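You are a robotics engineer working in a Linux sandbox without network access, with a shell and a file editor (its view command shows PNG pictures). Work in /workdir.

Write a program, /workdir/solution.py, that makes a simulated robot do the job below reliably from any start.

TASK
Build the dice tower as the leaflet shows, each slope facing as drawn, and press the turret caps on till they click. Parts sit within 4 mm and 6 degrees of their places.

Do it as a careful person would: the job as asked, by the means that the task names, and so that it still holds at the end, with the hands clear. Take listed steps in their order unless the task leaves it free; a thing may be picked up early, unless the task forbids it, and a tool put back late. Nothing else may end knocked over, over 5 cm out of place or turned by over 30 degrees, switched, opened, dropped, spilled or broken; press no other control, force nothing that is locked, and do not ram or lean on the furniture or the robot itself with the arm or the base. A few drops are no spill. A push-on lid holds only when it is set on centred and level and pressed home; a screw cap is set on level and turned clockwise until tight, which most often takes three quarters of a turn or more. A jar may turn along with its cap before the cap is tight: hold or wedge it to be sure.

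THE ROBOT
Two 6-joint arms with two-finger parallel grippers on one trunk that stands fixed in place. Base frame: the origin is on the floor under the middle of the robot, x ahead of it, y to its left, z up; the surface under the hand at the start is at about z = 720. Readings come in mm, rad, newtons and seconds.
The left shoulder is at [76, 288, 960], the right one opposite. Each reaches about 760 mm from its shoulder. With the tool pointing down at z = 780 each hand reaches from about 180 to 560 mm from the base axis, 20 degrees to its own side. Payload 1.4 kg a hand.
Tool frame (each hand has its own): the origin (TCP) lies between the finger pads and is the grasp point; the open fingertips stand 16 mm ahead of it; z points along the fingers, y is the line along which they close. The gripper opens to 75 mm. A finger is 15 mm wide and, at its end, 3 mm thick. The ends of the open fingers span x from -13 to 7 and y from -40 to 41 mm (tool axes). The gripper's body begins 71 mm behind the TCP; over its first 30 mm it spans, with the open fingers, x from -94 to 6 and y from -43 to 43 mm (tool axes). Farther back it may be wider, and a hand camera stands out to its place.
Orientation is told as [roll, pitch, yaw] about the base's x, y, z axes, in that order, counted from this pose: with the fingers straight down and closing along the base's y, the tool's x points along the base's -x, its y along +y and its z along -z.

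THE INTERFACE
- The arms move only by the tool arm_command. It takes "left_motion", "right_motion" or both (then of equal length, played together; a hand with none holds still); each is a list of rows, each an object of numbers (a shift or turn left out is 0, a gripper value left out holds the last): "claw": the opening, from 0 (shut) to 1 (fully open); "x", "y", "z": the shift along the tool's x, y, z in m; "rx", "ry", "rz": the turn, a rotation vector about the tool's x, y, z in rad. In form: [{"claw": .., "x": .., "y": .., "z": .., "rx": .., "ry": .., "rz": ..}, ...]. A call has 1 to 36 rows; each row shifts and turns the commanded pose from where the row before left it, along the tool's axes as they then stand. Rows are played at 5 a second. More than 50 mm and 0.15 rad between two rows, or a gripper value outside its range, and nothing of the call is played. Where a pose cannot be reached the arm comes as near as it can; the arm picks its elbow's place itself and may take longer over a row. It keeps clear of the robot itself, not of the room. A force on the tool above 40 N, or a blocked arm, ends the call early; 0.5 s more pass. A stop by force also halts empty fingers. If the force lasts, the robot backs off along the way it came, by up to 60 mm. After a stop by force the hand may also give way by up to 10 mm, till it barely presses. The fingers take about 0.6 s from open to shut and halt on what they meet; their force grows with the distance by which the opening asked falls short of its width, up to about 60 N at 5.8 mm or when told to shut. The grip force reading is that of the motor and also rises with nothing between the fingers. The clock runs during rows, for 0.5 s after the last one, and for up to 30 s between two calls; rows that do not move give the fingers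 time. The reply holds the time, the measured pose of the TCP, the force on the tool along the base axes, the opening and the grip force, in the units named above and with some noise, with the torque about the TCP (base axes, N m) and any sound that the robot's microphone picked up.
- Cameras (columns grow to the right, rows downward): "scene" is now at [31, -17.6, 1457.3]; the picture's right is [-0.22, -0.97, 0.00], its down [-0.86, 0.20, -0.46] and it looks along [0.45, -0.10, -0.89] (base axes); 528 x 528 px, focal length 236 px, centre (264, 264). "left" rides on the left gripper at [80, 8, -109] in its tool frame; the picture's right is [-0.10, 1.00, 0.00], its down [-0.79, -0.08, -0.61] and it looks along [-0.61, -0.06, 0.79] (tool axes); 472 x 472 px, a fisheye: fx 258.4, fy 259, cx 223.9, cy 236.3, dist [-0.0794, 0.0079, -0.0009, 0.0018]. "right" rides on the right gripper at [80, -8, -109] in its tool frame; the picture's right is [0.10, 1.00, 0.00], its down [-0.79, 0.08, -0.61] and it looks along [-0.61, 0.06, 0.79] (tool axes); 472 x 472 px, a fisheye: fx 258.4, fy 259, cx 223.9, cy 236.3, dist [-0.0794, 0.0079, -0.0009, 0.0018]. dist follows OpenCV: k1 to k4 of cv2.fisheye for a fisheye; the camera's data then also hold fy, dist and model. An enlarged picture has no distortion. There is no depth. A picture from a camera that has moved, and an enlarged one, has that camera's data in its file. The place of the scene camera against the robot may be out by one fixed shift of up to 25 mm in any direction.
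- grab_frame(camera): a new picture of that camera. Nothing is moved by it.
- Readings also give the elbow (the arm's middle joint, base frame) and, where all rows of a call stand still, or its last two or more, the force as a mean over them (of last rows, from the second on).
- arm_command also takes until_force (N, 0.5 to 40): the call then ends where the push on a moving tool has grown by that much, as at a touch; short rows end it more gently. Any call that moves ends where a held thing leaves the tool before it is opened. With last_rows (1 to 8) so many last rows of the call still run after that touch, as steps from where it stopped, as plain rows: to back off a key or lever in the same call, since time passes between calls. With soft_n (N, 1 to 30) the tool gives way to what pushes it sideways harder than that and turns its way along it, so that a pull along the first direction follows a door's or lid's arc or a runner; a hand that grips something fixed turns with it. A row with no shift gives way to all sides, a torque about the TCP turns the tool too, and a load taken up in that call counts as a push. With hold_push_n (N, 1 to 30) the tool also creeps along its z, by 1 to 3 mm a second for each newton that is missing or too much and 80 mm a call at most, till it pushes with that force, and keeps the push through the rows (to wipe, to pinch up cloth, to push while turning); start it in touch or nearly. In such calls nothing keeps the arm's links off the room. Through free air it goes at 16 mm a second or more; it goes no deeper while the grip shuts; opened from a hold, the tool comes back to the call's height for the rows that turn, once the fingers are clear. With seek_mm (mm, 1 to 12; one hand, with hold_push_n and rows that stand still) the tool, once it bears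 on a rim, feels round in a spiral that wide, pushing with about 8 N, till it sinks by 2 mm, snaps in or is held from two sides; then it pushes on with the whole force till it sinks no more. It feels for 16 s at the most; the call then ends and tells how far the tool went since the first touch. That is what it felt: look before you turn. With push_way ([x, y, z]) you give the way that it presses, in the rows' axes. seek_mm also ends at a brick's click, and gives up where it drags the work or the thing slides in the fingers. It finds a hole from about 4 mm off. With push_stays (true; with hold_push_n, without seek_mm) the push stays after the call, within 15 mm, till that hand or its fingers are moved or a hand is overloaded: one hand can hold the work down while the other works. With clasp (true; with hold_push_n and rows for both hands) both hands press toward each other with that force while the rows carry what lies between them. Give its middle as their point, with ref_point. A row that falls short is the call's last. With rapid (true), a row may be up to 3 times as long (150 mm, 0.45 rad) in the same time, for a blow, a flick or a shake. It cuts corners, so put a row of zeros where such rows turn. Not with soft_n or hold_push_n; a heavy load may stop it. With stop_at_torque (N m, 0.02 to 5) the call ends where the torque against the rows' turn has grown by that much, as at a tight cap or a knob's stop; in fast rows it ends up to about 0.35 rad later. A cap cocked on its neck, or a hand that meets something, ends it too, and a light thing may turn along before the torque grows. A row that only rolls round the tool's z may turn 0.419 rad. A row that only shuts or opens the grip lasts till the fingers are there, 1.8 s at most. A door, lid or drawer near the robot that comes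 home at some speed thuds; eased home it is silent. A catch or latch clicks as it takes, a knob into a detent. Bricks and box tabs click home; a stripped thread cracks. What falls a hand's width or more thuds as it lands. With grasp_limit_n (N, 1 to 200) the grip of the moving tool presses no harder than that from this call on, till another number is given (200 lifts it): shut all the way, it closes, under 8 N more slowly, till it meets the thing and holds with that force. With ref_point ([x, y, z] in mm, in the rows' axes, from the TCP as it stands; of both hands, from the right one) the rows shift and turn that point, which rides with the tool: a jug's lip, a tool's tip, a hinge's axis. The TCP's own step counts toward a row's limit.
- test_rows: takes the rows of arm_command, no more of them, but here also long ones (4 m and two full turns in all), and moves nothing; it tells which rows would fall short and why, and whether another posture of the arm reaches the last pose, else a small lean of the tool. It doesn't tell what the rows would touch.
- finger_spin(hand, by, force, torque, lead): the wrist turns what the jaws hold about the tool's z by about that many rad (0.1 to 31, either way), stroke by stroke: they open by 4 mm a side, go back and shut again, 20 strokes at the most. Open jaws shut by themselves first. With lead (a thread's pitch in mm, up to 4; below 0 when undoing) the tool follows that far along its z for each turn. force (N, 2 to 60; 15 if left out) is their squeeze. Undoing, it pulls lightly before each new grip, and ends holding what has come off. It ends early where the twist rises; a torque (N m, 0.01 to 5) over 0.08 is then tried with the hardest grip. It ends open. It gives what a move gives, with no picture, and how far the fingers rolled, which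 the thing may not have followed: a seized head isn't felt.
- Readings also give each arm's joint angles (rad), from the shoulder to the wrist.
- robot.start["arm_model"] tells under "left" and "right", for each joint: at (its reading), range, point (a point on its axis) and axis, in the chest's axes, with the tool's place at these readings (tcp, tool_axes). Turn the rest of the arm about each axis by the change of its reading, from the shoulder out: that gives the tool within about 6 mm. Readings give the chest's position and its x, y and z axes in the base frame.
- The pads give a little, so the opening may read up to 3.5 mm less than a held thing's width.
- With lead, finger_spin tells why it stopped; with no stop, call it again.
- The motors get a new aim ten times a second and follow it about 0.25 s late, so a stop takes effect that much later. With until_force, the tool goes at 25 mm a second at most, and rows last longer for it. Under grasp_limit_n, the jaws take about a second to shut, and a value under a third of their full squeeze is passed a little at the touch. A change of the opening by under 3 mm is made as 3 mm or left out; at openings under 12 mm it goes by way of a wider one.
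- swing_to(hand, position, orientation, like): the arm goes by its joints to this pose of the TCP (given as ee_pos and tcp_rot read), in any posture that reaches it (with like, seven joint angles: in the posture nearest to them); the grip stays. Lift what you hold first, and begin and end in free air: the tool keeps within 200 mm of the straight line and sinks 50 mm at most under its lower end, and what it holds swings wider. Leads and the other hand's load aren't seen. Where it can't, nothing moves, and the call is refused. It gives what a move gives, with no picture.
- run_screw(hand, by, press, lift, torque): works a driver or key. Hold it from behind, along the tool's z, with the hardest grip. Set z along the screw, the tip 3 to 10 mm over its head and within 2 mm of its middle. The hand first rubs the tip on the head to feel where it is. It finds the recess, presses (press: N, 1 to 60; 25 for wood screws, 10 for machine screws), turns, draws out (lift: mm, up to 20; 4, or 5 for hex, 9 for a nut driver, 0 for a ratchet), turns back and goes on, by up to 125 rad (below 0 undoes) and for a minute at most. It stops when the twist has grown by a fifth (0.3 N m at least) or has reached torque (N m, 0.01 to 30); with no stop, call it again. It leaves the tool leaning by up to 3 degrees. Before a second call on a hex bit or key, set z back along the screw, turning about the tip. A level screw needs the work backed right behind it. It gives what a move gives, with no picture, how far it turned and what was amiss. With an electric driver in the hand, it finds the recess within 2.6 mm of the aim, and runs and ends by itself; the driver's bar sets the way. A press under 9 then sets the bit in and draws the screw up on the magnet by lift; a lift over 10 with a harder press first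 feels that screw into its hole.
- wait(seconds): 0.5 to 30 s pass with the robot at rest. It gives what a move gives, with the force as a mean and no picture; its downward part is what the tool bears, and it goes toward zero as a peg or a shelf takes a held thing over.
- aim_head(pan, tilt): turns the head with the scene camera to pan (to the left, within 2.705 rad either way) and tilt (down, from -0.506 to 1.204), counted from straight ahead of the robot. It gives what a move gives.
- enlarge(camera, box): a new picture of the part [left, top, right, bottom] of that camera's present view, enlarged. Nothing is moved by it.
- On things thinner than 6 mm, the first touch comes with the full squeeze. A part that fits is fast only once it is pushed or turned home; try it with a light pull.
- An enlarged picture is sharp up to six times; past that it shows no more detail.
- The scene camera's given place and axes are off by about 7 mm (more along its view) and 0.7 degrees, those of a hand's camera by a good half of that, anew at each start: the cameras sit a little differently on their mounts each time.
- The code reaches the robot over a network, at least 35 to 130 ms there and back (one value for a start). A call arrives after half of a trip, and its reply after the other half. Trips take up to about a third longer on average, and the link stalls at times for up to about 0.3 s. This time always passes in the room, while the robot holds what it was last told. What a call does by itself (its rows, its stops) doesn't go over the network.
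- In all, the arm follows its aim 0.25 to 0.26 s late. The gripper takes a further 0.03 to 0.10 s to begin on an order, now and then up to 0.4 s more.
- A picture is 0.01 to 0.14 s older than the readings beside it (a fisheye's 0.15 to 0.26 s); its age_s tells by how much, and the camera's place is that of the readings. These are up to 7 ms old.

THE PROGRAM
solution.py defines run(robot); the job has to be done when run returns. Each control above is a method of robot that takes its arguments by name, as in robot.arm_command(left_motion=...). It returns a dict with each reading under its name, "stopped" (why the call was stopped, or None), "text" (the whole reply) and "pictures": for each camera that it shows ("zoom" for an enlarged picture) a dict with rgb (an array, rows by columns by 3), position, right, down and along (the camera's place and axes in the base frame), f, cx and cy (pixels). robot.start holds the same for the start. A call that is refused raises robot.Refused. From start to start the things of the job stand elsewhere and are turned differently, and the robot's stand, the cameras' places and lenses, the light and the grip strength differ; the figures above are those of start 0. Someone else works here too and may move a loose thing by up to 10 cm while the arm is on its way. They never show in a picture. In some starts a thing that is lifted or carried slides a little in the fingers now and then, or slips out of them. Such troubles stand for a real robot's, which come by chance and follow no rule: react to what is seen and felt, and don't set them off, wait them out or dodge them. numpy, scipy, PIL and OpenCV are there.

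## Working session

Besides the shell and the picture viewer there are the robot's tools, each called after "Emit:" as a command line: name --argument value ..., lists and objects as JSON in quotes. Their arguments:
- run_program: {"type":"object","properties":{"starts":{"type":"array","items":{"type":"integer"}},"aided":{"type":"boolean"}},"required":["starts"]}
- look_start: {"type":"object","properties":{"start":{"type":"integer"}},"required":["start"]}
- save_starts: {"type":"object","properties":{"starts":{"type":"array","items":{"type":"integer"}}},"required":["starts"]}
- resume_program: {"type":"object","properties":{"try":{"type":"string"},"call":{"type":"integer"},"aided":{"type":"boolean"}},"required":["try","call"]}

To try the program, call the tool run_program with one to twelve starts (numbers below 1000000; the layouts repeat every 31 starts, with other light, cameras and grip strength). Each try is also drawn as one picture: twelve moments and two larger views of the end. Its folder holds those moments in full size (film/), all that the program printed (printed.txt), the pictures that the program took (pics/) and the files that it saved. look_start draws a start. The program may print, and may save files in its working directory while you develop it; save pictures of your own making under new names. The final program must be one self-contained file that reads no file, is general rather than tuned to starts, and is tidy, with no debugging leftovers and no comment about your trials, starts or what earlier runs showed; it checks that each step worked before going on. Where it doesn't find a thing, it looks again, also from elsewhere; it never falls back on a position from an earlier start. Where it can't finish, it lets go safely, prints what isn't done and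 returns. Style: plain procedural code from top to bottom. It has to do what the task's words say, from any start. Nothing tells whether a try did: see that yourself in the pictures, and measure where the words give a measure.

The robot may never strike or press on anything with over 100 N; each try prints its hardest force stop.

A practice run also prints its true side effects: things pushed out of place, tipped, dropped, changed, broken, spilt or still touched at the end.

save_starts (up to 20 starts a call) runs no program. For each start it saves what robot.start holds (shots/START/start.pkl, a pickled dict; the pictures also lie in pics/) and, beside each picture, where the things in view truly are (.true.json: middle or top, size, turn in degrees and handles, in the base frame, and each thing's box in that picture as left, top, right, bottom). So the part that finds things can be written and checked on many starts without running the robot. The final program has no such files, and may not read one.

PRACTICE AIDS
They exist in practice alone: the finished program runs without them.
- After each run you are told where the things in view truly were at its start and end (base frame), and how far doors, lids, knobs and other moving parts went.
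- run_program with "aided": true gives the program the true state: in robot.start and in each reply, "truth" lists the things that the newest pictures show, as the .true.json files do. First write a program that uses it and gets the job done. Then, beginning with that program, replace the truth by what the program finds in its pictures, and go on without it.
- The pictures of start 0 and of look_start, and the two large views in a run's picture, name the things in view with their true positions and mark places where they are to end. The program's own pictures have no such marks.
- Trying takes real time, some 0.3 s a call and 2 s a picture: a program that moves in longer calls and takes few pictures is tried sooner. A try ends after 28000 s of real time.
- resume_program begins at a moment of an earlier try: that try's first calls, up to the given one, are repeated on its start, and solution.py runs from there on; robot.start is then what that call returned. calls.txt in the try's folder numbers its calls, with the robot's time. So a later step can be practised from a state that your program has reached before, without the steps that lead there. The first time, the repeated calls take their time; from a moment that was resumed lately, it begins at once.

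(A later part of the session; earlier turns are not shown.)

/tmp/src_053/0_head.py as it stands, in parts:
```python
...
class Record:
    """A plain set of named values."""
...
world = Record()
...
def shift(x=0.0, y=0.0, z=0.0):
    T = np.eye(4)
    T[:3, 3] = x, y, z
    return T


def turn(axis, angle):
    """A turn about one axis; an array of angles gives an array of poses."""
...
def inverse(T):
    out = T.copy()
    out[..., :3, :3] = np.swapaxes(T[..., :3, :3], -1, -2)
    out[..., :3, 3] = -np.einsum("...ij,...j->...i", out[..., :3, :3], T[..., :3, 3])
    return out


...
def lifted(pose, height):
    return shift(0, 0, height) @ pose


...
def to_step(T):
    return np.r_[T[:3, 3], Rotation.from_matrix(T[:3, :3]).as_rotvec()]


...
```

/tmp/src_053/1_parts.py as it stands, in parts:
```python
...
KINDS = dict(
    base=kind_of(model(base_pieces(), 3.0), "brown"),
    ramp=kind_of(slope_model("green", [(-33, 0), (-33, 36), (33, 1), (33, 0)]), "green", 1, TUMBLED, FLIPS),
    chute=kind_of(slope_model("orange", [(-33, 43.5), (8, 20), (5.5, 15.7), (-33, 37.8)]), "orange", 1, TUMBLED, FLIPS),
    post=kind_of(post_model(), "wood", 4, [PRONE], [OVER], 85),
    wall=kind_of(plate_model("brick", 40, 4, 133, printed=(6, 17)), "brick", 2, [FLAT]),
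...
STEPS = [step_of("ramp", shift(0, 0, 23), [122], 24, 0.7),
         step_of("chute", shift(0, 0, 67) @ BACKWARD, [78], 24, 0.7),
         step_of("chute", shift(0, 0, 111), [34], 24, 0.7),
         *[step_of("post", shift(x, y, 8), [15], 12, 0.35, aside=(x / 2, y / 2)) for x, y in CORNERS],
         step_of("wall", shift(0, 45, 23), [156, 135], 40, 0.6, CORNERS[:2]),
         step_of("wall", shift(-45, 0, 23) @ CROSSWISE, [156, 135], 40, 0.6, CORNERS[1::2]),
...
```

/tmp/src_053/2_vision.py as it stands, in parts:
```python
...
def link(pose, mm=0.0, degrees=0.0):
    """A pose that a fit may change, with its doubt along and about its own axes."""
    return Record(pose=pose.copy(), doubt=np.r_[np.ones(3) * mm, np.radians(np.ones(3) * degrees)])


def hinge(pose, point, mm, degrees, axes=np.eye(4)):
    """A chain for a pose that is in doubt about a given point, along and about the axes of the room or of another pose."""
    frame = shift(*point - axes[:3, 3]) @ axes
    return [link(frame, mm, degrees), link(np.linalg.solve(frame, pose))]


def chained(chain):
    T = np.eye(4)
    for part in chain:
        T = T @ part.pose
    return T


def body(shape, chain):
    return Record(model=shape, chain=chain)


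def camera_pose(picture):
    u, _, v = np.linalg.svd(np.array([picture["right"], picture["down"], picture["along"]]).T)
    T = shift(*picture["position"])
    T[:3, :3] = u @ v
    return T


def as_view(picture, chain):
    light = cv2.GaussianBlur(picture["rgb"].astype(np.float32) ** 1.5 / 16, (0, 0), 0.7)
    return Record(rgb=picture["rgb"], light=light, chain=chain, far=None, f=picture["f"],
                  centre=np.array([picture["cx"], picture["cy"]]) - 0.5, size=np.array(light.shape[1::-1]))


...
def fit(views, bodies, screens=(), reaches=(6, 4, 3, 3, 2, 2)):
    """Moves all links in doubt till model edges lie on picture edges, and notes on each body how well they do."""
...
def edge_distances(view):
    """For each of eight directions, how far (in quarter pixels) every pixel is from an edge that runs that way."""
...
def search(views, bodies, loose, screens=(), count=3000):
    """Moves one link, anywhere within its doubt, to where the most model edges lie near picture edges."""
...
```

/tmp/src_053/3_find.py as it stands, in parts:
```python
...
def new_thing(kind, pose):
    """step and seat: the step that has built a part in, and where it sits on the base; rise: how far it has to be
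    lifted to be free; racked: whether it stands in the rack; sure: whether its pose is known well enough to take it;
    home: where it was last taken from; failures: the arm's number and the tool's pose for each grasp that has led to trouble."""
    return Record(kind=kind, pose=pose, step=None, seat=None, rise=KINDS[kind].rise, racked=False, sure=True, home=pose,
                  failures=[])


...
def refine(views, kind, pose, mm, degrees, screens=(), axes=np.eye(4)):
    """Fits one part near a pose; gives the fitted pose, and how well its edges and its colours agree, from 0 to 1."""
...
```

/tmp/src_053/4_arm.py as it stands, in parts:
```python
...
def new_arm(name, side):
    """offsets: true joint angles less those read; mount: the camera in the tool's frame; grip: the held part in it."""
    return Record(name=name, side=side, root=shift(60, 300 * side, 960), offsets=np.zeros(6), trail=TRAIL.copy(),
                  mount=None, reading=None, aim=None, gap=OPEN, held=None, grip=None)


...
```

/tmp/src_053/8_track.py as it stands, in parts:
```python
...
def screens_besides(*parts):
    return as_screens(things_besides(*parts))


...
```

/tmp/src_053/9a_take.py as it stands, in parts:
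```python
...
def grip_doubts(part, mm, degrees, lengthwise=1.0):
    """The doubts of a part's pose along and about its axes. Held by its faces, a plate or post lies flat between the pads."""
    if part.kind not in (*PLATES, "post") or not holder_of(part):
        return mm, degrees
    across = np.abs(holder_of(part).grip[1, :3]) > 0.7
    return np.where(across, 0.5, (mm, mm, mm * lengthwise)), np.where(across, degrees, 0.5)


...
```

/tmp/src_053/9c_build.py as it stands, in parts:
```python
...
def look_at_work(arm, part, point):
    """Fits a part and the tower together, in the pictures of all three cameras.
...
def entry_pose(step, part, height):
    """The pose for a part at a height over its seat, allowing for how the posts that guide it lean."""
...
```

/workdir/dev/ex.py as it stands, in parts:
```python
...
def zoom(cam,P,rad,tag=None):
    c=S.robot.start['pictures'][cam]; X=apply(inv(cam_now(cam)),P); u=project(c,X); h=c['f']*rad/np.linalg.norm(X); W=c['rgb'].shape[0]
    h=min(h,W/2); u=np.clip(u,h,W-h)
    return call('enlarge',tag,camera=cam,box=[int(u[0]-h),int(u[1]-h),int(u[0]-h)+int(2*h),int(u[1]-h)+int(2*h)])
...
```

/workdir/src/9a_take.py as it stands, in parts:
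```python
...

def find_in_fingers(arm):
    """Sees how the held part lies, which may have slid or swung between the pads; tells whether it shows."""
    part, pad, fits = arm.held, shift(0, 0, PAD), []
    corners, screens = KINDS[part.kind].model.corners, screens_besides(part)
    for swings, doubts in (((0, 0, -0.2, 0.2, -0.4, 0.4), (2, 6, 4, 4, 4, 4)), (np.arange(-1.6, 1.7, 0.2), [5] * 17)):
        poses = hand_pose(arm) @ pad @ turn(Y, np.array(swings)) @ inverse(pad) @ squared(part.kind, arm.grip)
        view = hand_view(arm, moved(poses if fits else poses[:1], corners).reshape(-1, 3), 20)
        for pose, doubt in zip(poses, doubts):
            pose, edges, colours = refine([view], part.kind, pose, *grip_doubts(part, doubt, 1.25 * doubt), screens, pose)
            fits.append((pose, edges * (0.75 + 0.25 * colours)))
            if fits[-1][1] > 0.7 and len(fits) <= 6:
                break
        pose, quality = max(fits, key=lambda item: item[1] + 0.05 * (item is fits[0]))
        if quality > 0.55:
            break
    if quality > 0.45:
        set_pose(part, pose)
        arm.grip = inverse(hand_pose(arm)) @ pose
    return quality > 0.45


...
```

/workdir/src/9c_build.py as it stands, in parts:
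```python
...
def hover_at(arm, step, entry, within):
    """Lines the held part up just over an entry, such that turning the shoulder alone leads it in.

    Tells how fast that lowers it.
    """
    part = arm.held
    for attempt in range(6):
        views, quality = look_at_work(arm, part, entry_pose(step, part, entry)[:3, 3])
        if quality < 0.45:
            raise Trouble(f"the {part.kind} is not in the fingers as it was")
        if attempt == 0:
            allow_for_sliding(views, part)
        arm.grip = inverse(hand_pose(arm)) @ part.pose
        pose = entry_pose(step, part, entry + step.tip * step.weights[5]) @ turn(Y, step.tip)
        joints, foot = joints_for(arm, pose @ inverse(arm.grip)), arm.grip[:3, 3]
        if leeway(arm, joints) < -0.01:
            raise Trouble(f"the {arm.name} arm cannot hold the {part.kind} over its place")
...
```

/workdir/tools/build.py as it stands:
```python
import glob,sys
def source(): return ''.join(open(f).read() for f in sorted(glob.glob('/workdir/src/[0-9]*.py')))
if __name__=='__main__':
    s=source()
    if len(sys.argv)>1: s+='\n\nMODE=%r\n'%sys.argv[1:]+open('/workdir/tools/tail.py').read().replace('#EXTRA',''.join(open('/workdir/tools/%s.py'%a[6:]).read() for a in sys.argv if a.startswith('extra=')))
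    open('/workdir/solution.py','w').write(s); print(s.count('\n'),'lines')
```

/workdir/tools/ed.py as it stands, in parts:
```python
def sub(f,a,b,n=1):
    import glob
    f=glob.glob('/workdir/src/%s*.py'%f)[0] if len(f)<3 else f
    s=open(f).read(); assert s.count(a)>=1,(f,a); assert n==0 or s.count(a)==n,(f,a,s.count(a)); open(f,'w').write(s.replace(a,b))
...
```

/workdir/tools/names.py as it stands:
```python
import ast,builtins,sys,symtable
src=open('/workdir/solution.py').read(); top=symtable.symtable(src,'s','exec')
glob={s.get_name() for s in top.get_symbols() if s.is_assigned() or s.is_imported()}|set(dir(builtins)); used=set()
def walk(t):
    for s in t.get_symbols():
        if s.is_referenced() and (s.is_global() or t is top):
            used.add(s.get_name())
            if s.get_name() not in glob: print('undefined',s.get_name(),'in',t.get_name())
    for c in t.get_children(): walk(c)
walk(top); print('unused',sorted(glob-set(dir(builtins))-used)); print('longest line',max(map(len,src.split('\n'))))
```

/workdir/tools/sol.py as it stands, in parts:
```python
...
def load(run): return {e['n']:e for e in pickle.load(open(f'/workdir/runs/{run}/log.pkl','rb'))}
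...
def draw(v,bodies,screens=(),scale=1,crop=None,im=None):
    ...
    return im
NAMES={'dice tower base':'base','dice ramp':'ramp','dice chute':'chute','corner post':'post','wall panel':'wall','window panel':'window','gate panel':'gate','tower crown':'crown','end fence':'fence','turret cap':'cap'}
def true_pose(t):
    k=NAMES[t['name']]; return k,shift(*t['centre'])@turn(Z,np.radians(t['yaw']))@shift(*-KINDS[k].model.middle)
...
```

View /tmp/f128.png

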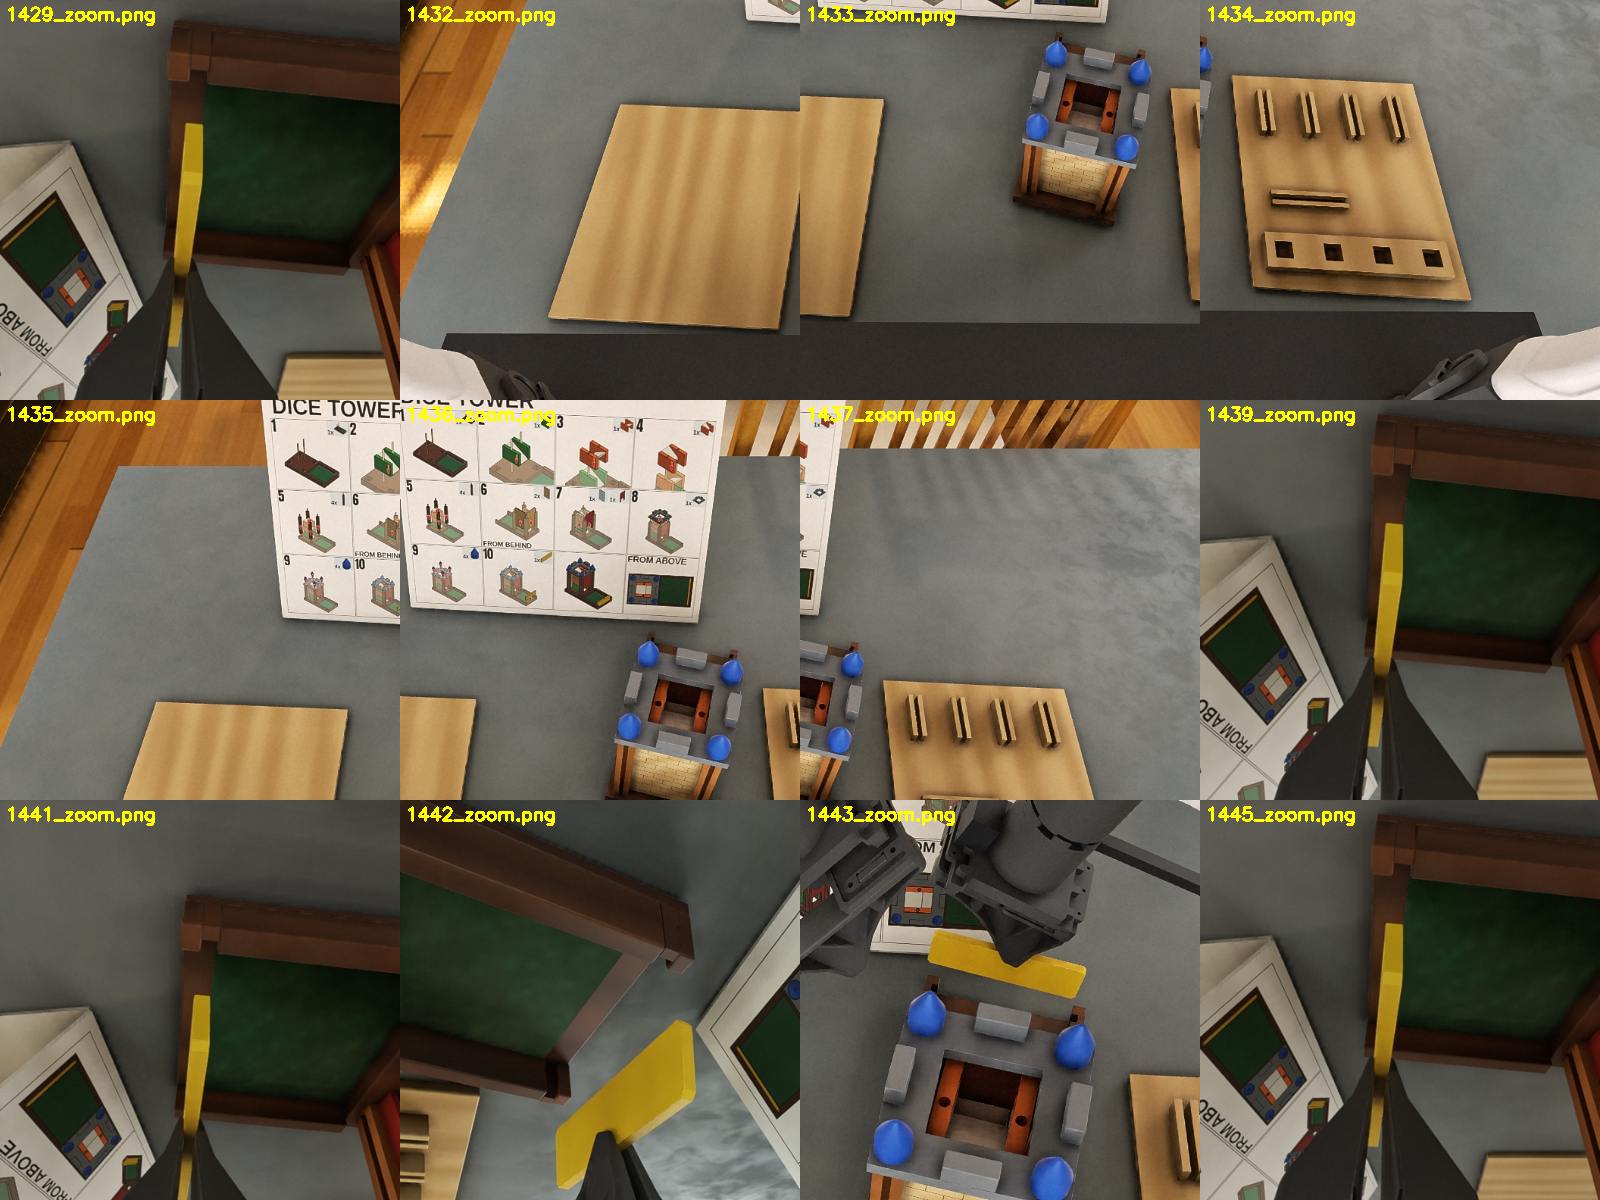

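View /workdir/runs/053_start131/film.png

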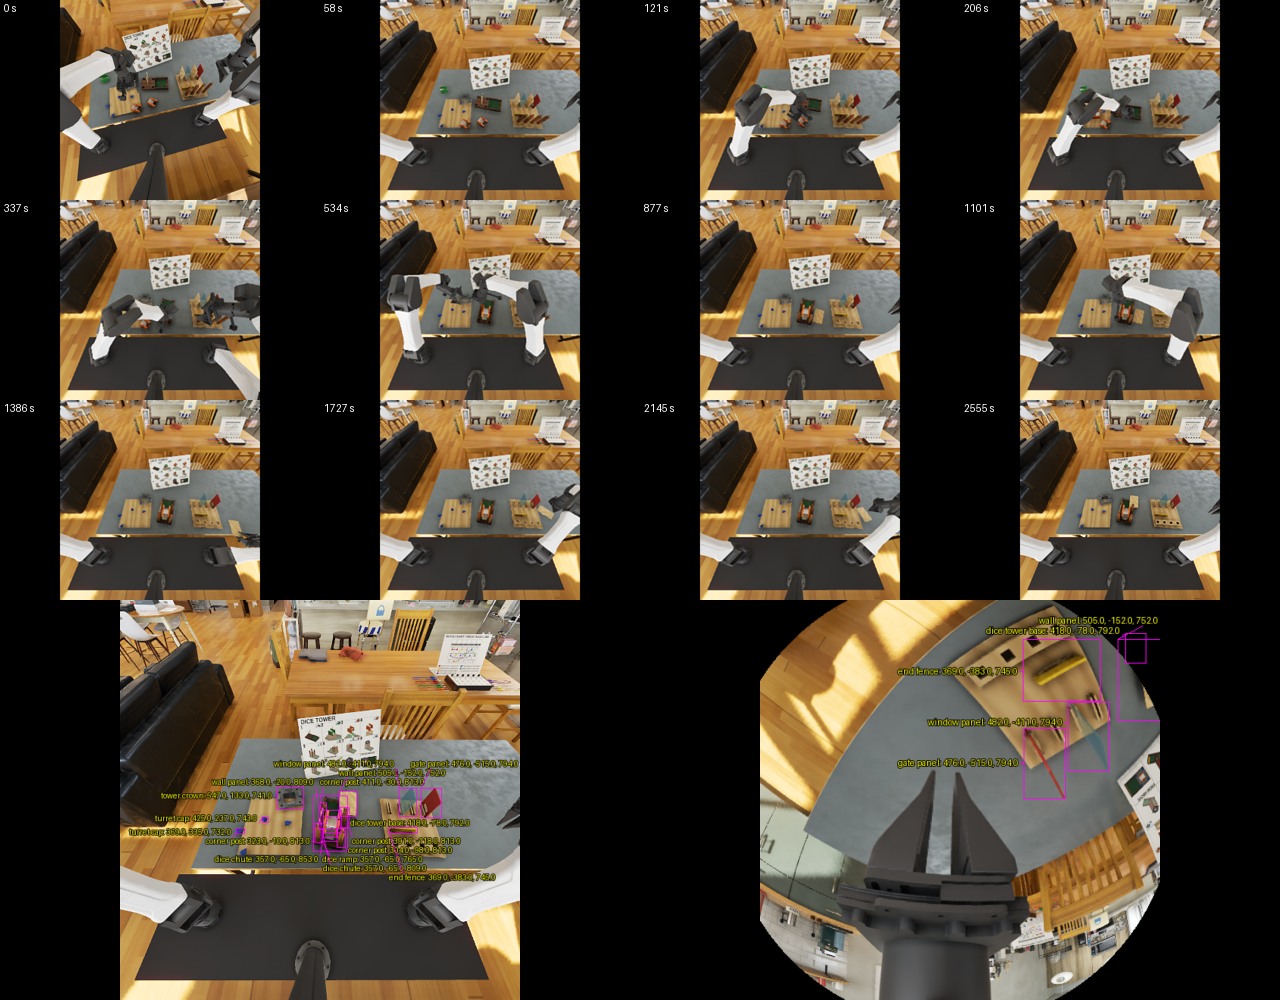

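```bash
cd /workdir/tools && sed -n 176,215p ../src/2_vision.py; grep -n "def plate_model" -A14 ../src/1_parts.py; sed -n 57,92p ../src/1_parts.py; sed -n 36,38p ../src/7_plan.py; cat > ff.py <<'EOF'
from sol import *
world.dice=np.random.default_rng(0)
run='053_start128'
def rd(n): p=f'/workdir/runs/{run}/pics/%d_zoom'%n; c=json.load(open(p+'.json')); c['rgb']=cv2.imread(p+'.png')[:,:,::-1].copy(); return c
B=true_pose(dict(name='dice tower base',centre=(437,-115,792),yaw=-15.2))[1]
def tower(): return [body(KINDS['base'].model,[link(B)])]+[body(KINDS[s.kind].model,[link(B@s.seat)]) for s in STEPS[:-1]]
V=[]
for n in (1441,1442,1443):
    c=rd(n); best=None; v0=as_view(c,None); edge_distances(v0)
    for k in range(4 if n<1443 else 1):
        v=Record(**v0.__dict__); v.chain=hinge(camera_pose(c),(B@STEPS[-1].seat)[:3,3],10,3); T=tower()
        search([v],T,v.chain[0],(),12000); fit([v],T); a=np.average([t.agree for t in T],weights=[t.count+1 for t in T])
        if not best or a>best[0]: best=a,v
    print(n,'tower %.2f'%best[0]); v=best[1]; v.chain=[link(chained(v.chain))]; V.append(v)
fits=[refine(V,'fence',lifted(B@STEPS[-1].seat,h),8,5,tower()) for h in (35,45,55,55)]
print([round(f[1],2) for f in fits]); P=max(fits,key=lambda f:f[1])[0]; print('vs seat',to_step(inverse(B@STEPS[-1].seat)@P)*(1,1,1,57,57,57))
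ims=[]
for v in V:
    b=body(KINDS['fence'].model,hinge(P,P[:3,3],2,2)); search([v],[b],b.chain[0]); fit([v],[b],(),(4,3,2,2)); print('alone %.2f'%b.agree,b.count,to_step(inverse(P)@chained(b.chain))*(1,1,1,57,57,57))
    ims.append(draw(v,tower()+[body(KINDS['fence'].model,[link(P)])],(),1.2)); ims[-1]=cv2.resize(ims[-1],(600,600))
cv2.imwrite('/tmp/ff.png',np.hstack(ims)); pickle.dump(([chained(v.chain) for v in V],P),open('/tmp/ff.pkl','wb'))
EOF
timeout 90 python3 ff.py
```

```text
def search(views, bodies, loose, screens=(), count=3000):
    """Moves one link, anywhere within its doubt, to where the most model edges lie near picture edges."""
    dice, found = np.random.default_rng(0), []
    for (number, view), thing in product(enumerate(views), bodies):
        on_body, on_view = ([part is loose for part in item.chain] for item in (thing, view))
        i = seen_edges(view, thing, [*bodies, *screens]) if any(on_body) != any(on_view) else []
        if len(i):
            sign, chain = (1, thing.chain[:on_body.index(True) + 1]) if any(on_body) else (-1, view.chain[:on_view.index(True) + 1])
            u, normal, places, _ = trace(view, thing, i)
            into = inverse(chained(view.chain)) @ chained(chain)
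            local = moved(inverse(into), places)
            motions = [*np.eye(3), *(np.cross(axis, local) for axis in np.eye(3))]
            slope = np.stack([pixels(view, moved(into, local + sign * 1e-4 * motion)) - u for motion in motions], -1) * 1e4
            found.append((u, slope * loose.doubt, direction_number(normal), np.full(len(i), number)))
    if not found:
        return
    u, slope, direction, owner = map(np.concatenate, zip(*found))
    some = dice.permutation(len(u))[:240]
    u, slope, direction, owner = u[some], slope[some], direction[some], owner[some]

    def score(trials, width):
        total = 0
        for number, view in enumerate(views):
            i = owner == number
            p = (slope[i] @ trials.T + u[i, :, None] + 0.5).astype(np.int32).clip(0, view.size[:, None] - 1)
            total = total + edge_worth(width)[edge_distances(view)[direction[i, None], p[:, 1], p[:, 0]]].sum(0)
        return total / len(u) - 0.004 * (trials ** 2).sum(1)

    gain = np.einsum("nij,nik->jk", slope, slope) / len(u)
    trials = np.vstack([np.zeros(6), dice.normal(size=(count, 6))])
    for width in np.geomspace(max(np.sqrt(np.trace(gain)) / 5, 2), 1.2, 6):
        best = trials[np.argsort(-score(trials, width))[:count // 30]]
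        jitter = np.linalg.cholesky(np.linalg.inv(gain / (0.6 * width) ** 2 + 6 * np.eye(6)))
        trials = np.vstack([best, np.repeat(best, 14, 0) + dice.normal(size=(14 * len(best), 6)) @ jitter.T])
    loose.pose = loose.pose @ from_step(trials[score(trials, 1.2).argmax()] * loose.doubt)
113:def plate_model(paint, half, thick, height, cut=(3, 6), notch=(0, 0), printed=()):
114-    """An upright plate with cut corners, and perhaps a notch in its lower edge or lines printed at some heights."""
115-    side = [(half - cut[0], 0), (half, cut[1]), (half, height - cut[1]), (half - cut[0], height)]
116-    ys = (-thick / 2, thick / 2)
117-    if not notch[0]:
118-        lines = [np.array([(-16, y, z), (16, y, z), (0, np.sign(y), 0), (0, np.sign(y), 0)]) for y in ys for z in printed]
119-        return model([prism([(s * x, z) for s in SIGNS for x, z in side], ys, paint), Record(planes=None, lines=lines)])
120-    legs = [prism([(s * x, z) for x, z in side + [(notch[0], height), (notch[0], 0)]], ys, paint) for s in SIGNS]
121-    return model(legs + [block((-notch[0], notch[0]), ys, (notch[1], height), paint)])
122-
123-
124-def crown_model():
125-    pieces = [square(a * 45, b * 45, z, 4.8, side) for a, b in product(SIGNS, SIGNS) for z, side in ((10, 1), (0, -1))]
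126-    for s in SIGNS:
127-        pieces += [block((-58, 58), (s * 30, s * 58), (0, 10), "grey"), block((s * 30, s * 58), (-30, 30), (0, 10), "grey"),
def model(pieces, spacing=2.0):
    """Joins pieces: points along the edges that show, spots on the outer faces, and boxes to keep clear of."""
    solids = [piece for piece in pieces if piece.planes is not None]
    rows = []
    for piece in pieces:
        for a, b, left, right in piece.lines:
            count = max(1, round(length(b - a) / spacing))
            rows += [np.r_[a + (b - a) * (k + 0.5) / count, unit(b - a), left, right] for k in range(count)]
    edges, along, left, right = np.split(np.array(rows), 4, axis=1)
    bend = (left * right).sum(1)
    filled = sum(inside(solids, edges + 0.1 * (i * left + j * right)) for i, j in ((1, 1), (1, -1), (-1, 1)))
    keep = (bend > 0.9999) | (filled % 2 == 0) | (bend > 0.3) & ~inside(solids, edges + 0.1 * (left + right))
    spots = np.vstack([piece.spots for piece in solids])
    normals = np.vstack([piece.normals for piece in solids])
    paints = np.concatenate([[piece.paint] * len(piece.spots) for piece in solids])
    outer = np.random.default_rng(0).permutation(np.flatnonzero(~inside(solids, spots + 0.1 * normals)))
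    corners, volumes = np.vstack([piece.points for piece in solids]), [piece.volume for piece in solids]
    return Record(solids=solids, edges=edges[keep], along=along[keep], left=left[keep], right=right[keep],
                  smooth=((bend > 0.8) & (bend < 0.9999))[keep],
                  spots=spots[outer], normals=normals[outer], paints=paints[outer],
                  corners=corners, middle=(corners.min(0) + corners.max(0)) / 2,
                  radius=length(np.ptp(corners, axis=0)) / 2, volume=sum(volumes),
                  balance=np.average([piece.points.mean(0) for piece in solids], 0, volumes),
                  boxes=np.array([(piece.points.min(0), piece.points.max(0)) for piece in solids]))


def base_pieces():
    pieces = [block((-62, 62), (-62, 62), (3, 23), "brown"), block((62, 170), (-52, 52), (3, 9), "felt"),
              block((170, 186), (-52, 52), (3, 8), "brown"), block((-50, 174), (-50, 50), (0, 3), "brown")]
    pieces[-1].lines = []
    for s in SIGNS:
        pieces += [block((62, 170.5), (s * 52, s * 62), (3, 30), "brown"),
                   block((170.5, 177.5), (s * 57, s * 62), (3, 30), "brown"),
                   block((177.5, 186), (s * 52, s * 62), (3, 30), "brown"),
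                   rod(0, s * 23.5, [(3, 23), (3, 143), (1.5, 145)], "dowel"),
                   square(45, s * 45, 23, 9.3), square(-45, s * 45, 23, 9.3)]
    fence=([hold((x, 0, 24), 6, abs(x) / 50) for x in (-20, 0, 20)] + [hold((x, 0, 17), 6, 3) for x in (-44, 44)]
           + [hold((x, y, 17), 34, 3, ACROSS[Z], 16, range(45, 360, 90)) for x in (-30, 30) for y in (-2, 2)]))
# How a part may be set down on its way, to be taken anew.
1441 tower 0.75
1442 tower 0.67
1443 tower 0.71
[np.float64(0.64), np.float64(0.67), np.float64(0.65), np.float64(0.65)]
vs seat [ 6.33 -1.99 49.76 -1.82 -3.24 -0.31]
alone 0.80 146 [ 0.46  0.6  -0.52  0.82  0.2   0.14]
alone 0.77 231 [-4.88 -3.51 -4.1   0.35  0.06 -0.26]
alone 0.88 214 [-0.06 -2.1  -2.45  0.15 -0.64  0.18]
```

View /tmp/ff.png

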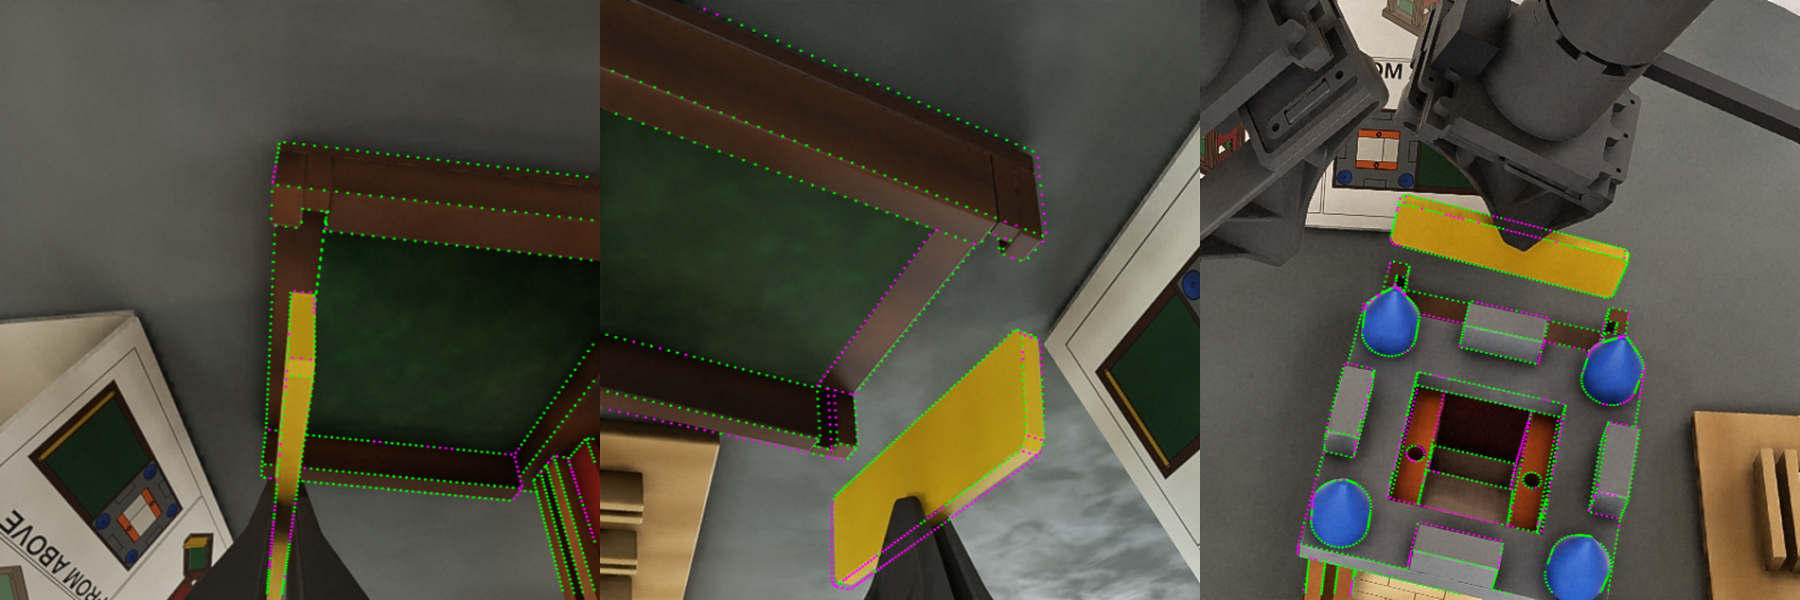

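```bash
cd /workdir/tools && cat > e54.py <<'EOF'
from ed import *
sub('9a','''def find_in_fingers(arm):''','''def allow_for_swinging(views, part):
    """A hand's own camera sees a held plate edge-on, so this tries whether it fits all views better elsewhere between the pads."""
    fits = [refine(views, part.kind, part.pose, *grip_doubts(part, doubt, doubt), screens_besides(part), part.pose)
            for doubt in (0.5, 4, 7, 11)]
    part.pose = max(fits, key=lambda item: item[1] + 0.05 * (item is fits[0]))[0]


def find_in_fingers(arm):''')
sub('9c','''        views, quality = look_at_work(arm, part, entry_pose(step, part, entry)[:3, 3])
        if quality < 0.45:''','''        point = entry_pose(step, part, entry)[:3, 3]
        views, quality = look_at_work(arm, part, point)
        if quality < 0.55:
            allow_for_swinging(views, part)
            views, quality = look_at_work(arm, part, point)
        if quality < 0.45:''')
EOF
python3 e54.py; cat > ff2.py <<'EOF'
from sol import *
import sol
run='053_start128'
def rd(n): p=f'/workdir/runs/{run}/pics/%d_zoom'%n; c=json.load(open(p+'.json')); c['rgb']=cv2.imread(p+'.png')[:,:,::-1].copy(); return c
C,P=pickle.load(open('/tmp/ff.pkl','rb')); B=true_pose(dict(name='dice tower base',centre=(437,-115,792),yaw=-15.2))[1]
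V0=[as_view(rd(n),None) for n in (1441,1442,1443)]
for v in V0: edge_distances(v)
def mk(k,point,mm,deg): v=Record(**V0[k].__dict__); v.chain=hinge(C[k],point,mm,deg); return v
world.arms=[new_arm('left',1),new_arm('right',-1)]; arm=world.arms[1]
sol.hand_view=lambda a,point,r,mm=0,deg=0: mk(0 if a is arm else 1,point,mm,deg)
sol.head_view=lambda point,r,mm=0,deg=0: mk(2,point,mm,deg)
sol.things_besides=lambda *parts:[t for t in world.things if t not in parts]
for dx,dz,tilt in ((0,0,0),(0,5,0),(8,-7,0),(-12,4,6),(5,8,-10)):
    world.things=[new_thing('base',B)]
    for s in STEPS[:-1]: t=new_thing(s.kind,B@s.seat); t.step=s; t.seat=s.seat; world.things.append(t)
    part=new_thing('fence',P@shift(dx,0,dz)@turn(Y,np.radians(tilt))); world.things.append(part); arm.held=part; arm.grip=np.eye(4); point=(B@lifted(STEPS[-1].seat,22))[:3,3]
    views,q=look_at_work(arm,part,point); q2=0
    if q<0.55: allow_for_swinging(views,part); views,q2=look_at_work(arm,part,point)
    print((dx,dz,tilt),'%.2f -> %.2f'%(q,q2),to_step(inverse(P)@part.pose)*(1,1,1,57,57,57),flush=True)
EOF
timeout 60 python3 ff2.py & python3 - <<'EOF'
import cv2,glob,os,json,numpy as np
run='/workdir/runs/053_start131'
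F=sorted(glob.glob(run+'/pics/*zoom.png'),key=lambda f:int(os.path.basename(f).split('_')[0]))
T=[float(l.split()[1]) for l in open(run+'/calls.txt') if 'enlarge' in l][-len(F):]
H=[(f,t) for f,t in zip(F,T) if t>1230 and json.load(open(f[:-3]+'json'))['position'][2]<1380]
H=H[:-16][::max(1,len(H[:-16])//32+1)]+H[-16:]; I=[]
for f,t in H:
    im=cv2.resize(cv2.imread(f),(230,230),interpolation=cv2.INTER_AREA); cv2.putText(im,'%d'%t,(5,20),0,0.6,(0,255,255),2); I.append(im)
I+=[I[0]*0]*(-len(I)%8)
cv2.imwrite('/tmp/f131.png',np.vstack([np.hstack(I[k:k+8]) for k in range(0,len(I),8)]))
EOF
wait; sed -n '/^def plan_for/,$p' ../src/7_plan.py
```

```text
(0, 0, 0) 0.74 -> 0.00 [ 0.29 -0.03 -0.18 -0.15 -0.65  0.03]
(0, 5, 0) 0.35 -> 0.74 [ 0.09 -0.08  0.04 -0.26 -0.7   0.05]
(8, -7, 0) 0.40 -> 0.75 [ 0.26 -0.02 -0.49 -0.1  -0.59  0.01]
(-12, 4, 6) 0.34 -> 0.74 [ 0.28 -0.06 -0.26 -0.19 -0.64  0.04]
(5, 8, -10) 0.33 -> 0.76 [ 0.09 -0.07 -0.12 -0.15 -0.6  -0.  ]
def plan_for(part, goals):
    """The next hop for a part, or None."""
    usual, fallen = world.grasps[part.kind], abs(part.pose[2, 1]) > 0.3
    return (fallen and pick_up_plan(part) or plan_hop(part, goals, stages_for(part), usual)
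            or plan_hop(part, goals, stages_for(part), usual + within_reach(part, odd_grasp, 500))
            or (None if fallen else pick_up_plan(part)))
```

View /tmp/f131.png

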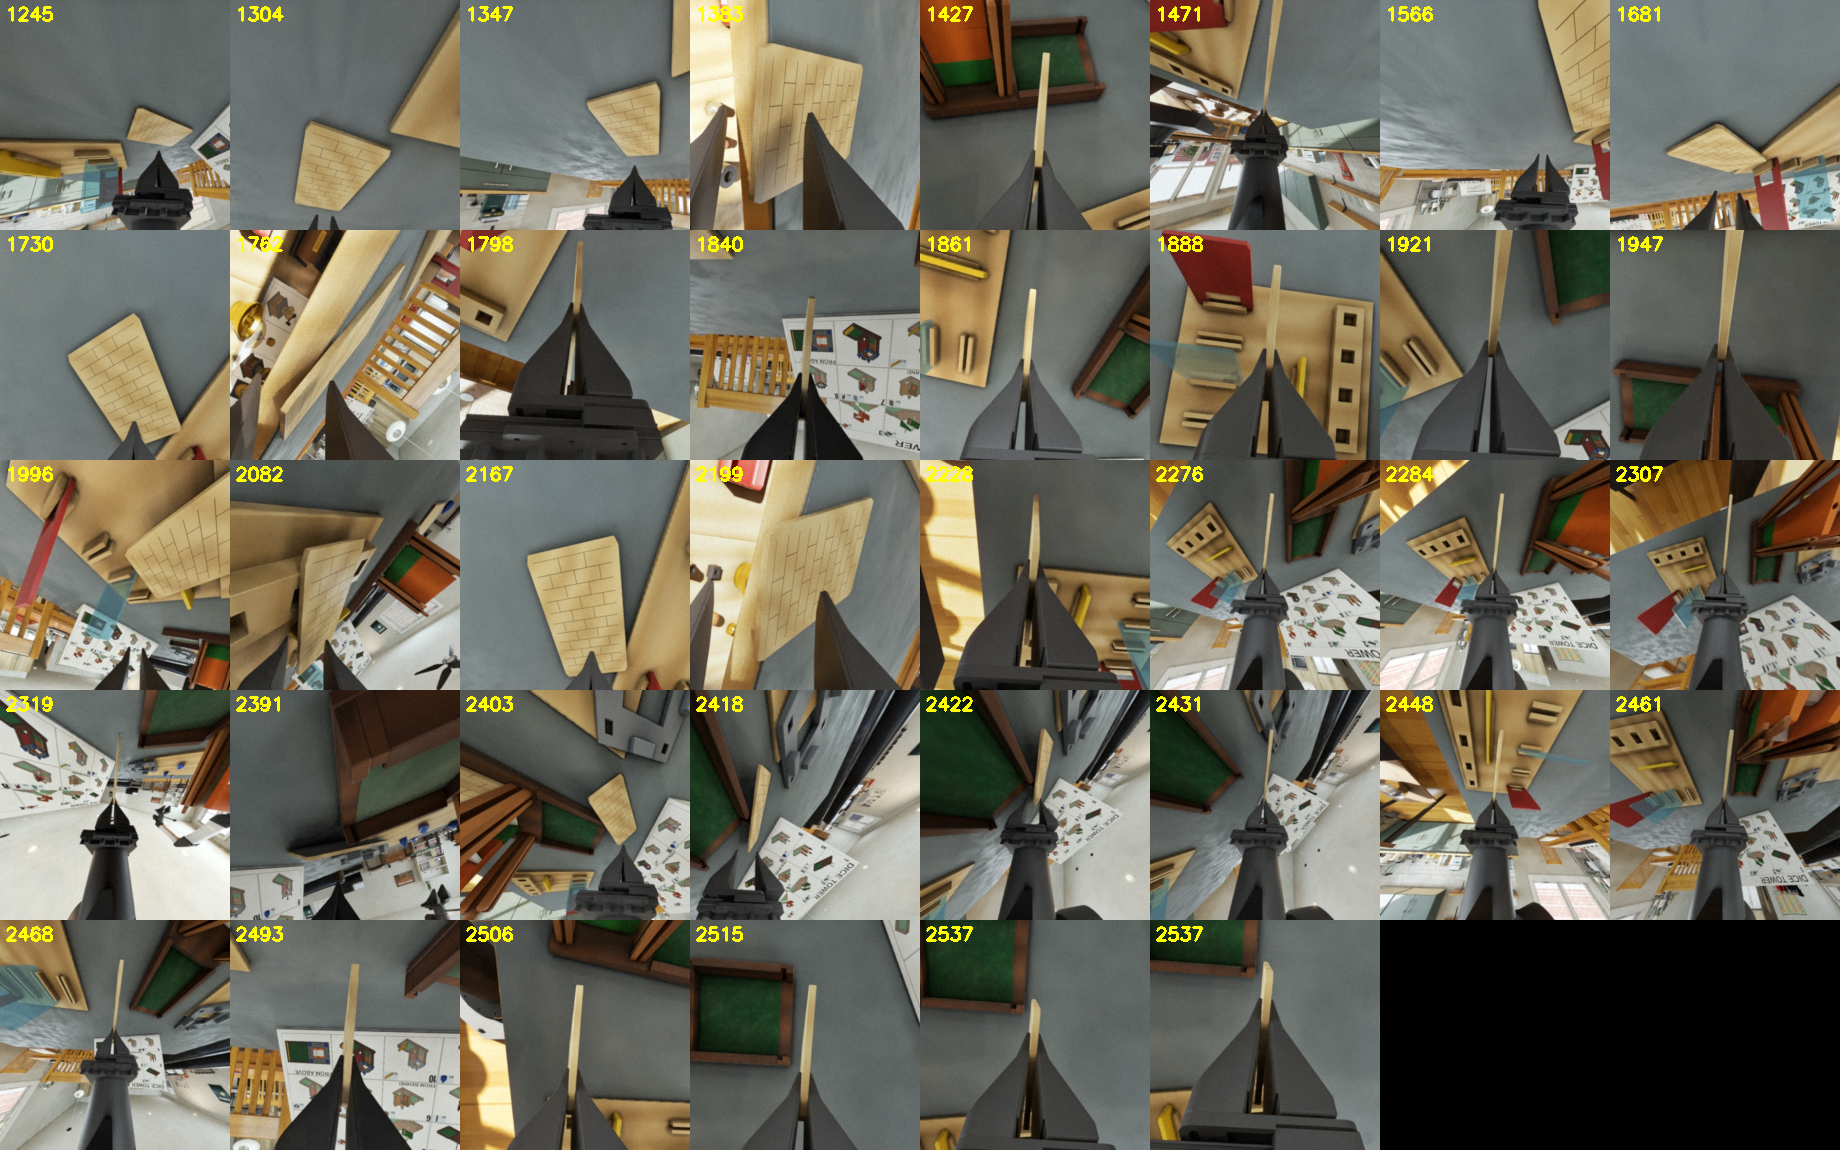

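```bash
cd /workdir && python3 tools/build.py && python3 tools/names.py && python3 -c "import solution" && grep -c "truth\|pickle\|imwrite\|environ" solution.py; diff /tmp/solution_053.py solution.py; cp solution.py /tmp/solution_054.py; cp -r src /tmp/src_054
```

```text
2638 lines
unused ['cap_hold', 'run']
longest line 134
0
1958a1959,1965
> def allow_for_swinging(views, part):
>     """A hand's own camera sees a held plate edge-on, so this tries whether it fits all views better elsewhere between the pads."""
>     fits = [refine(views, part.kind, part.pose, *grip_doubts(part, doubt, doubt), screens_besides(part), part.pose)
>             for doubt in (0.5, 4, 7, 11)]
>     part.pose = max(fits, key=lambda item: item[1] + 0.05 * (item is fits[0]))[0]
> 
> 
2303c2310,2314
<         views, quality = look_at_work(arm, part, entry_pose(step, part, entry)[:3, 3])
---
>         point = entry_pose(step, part, entry)[:3, 3]
>         views, quality = look_at_work(arm, part, point)
>         if quality < 0.55:
>             allow_for_swinging(views, part)
>             views, quality = look_at_work(arm, part, point)
```

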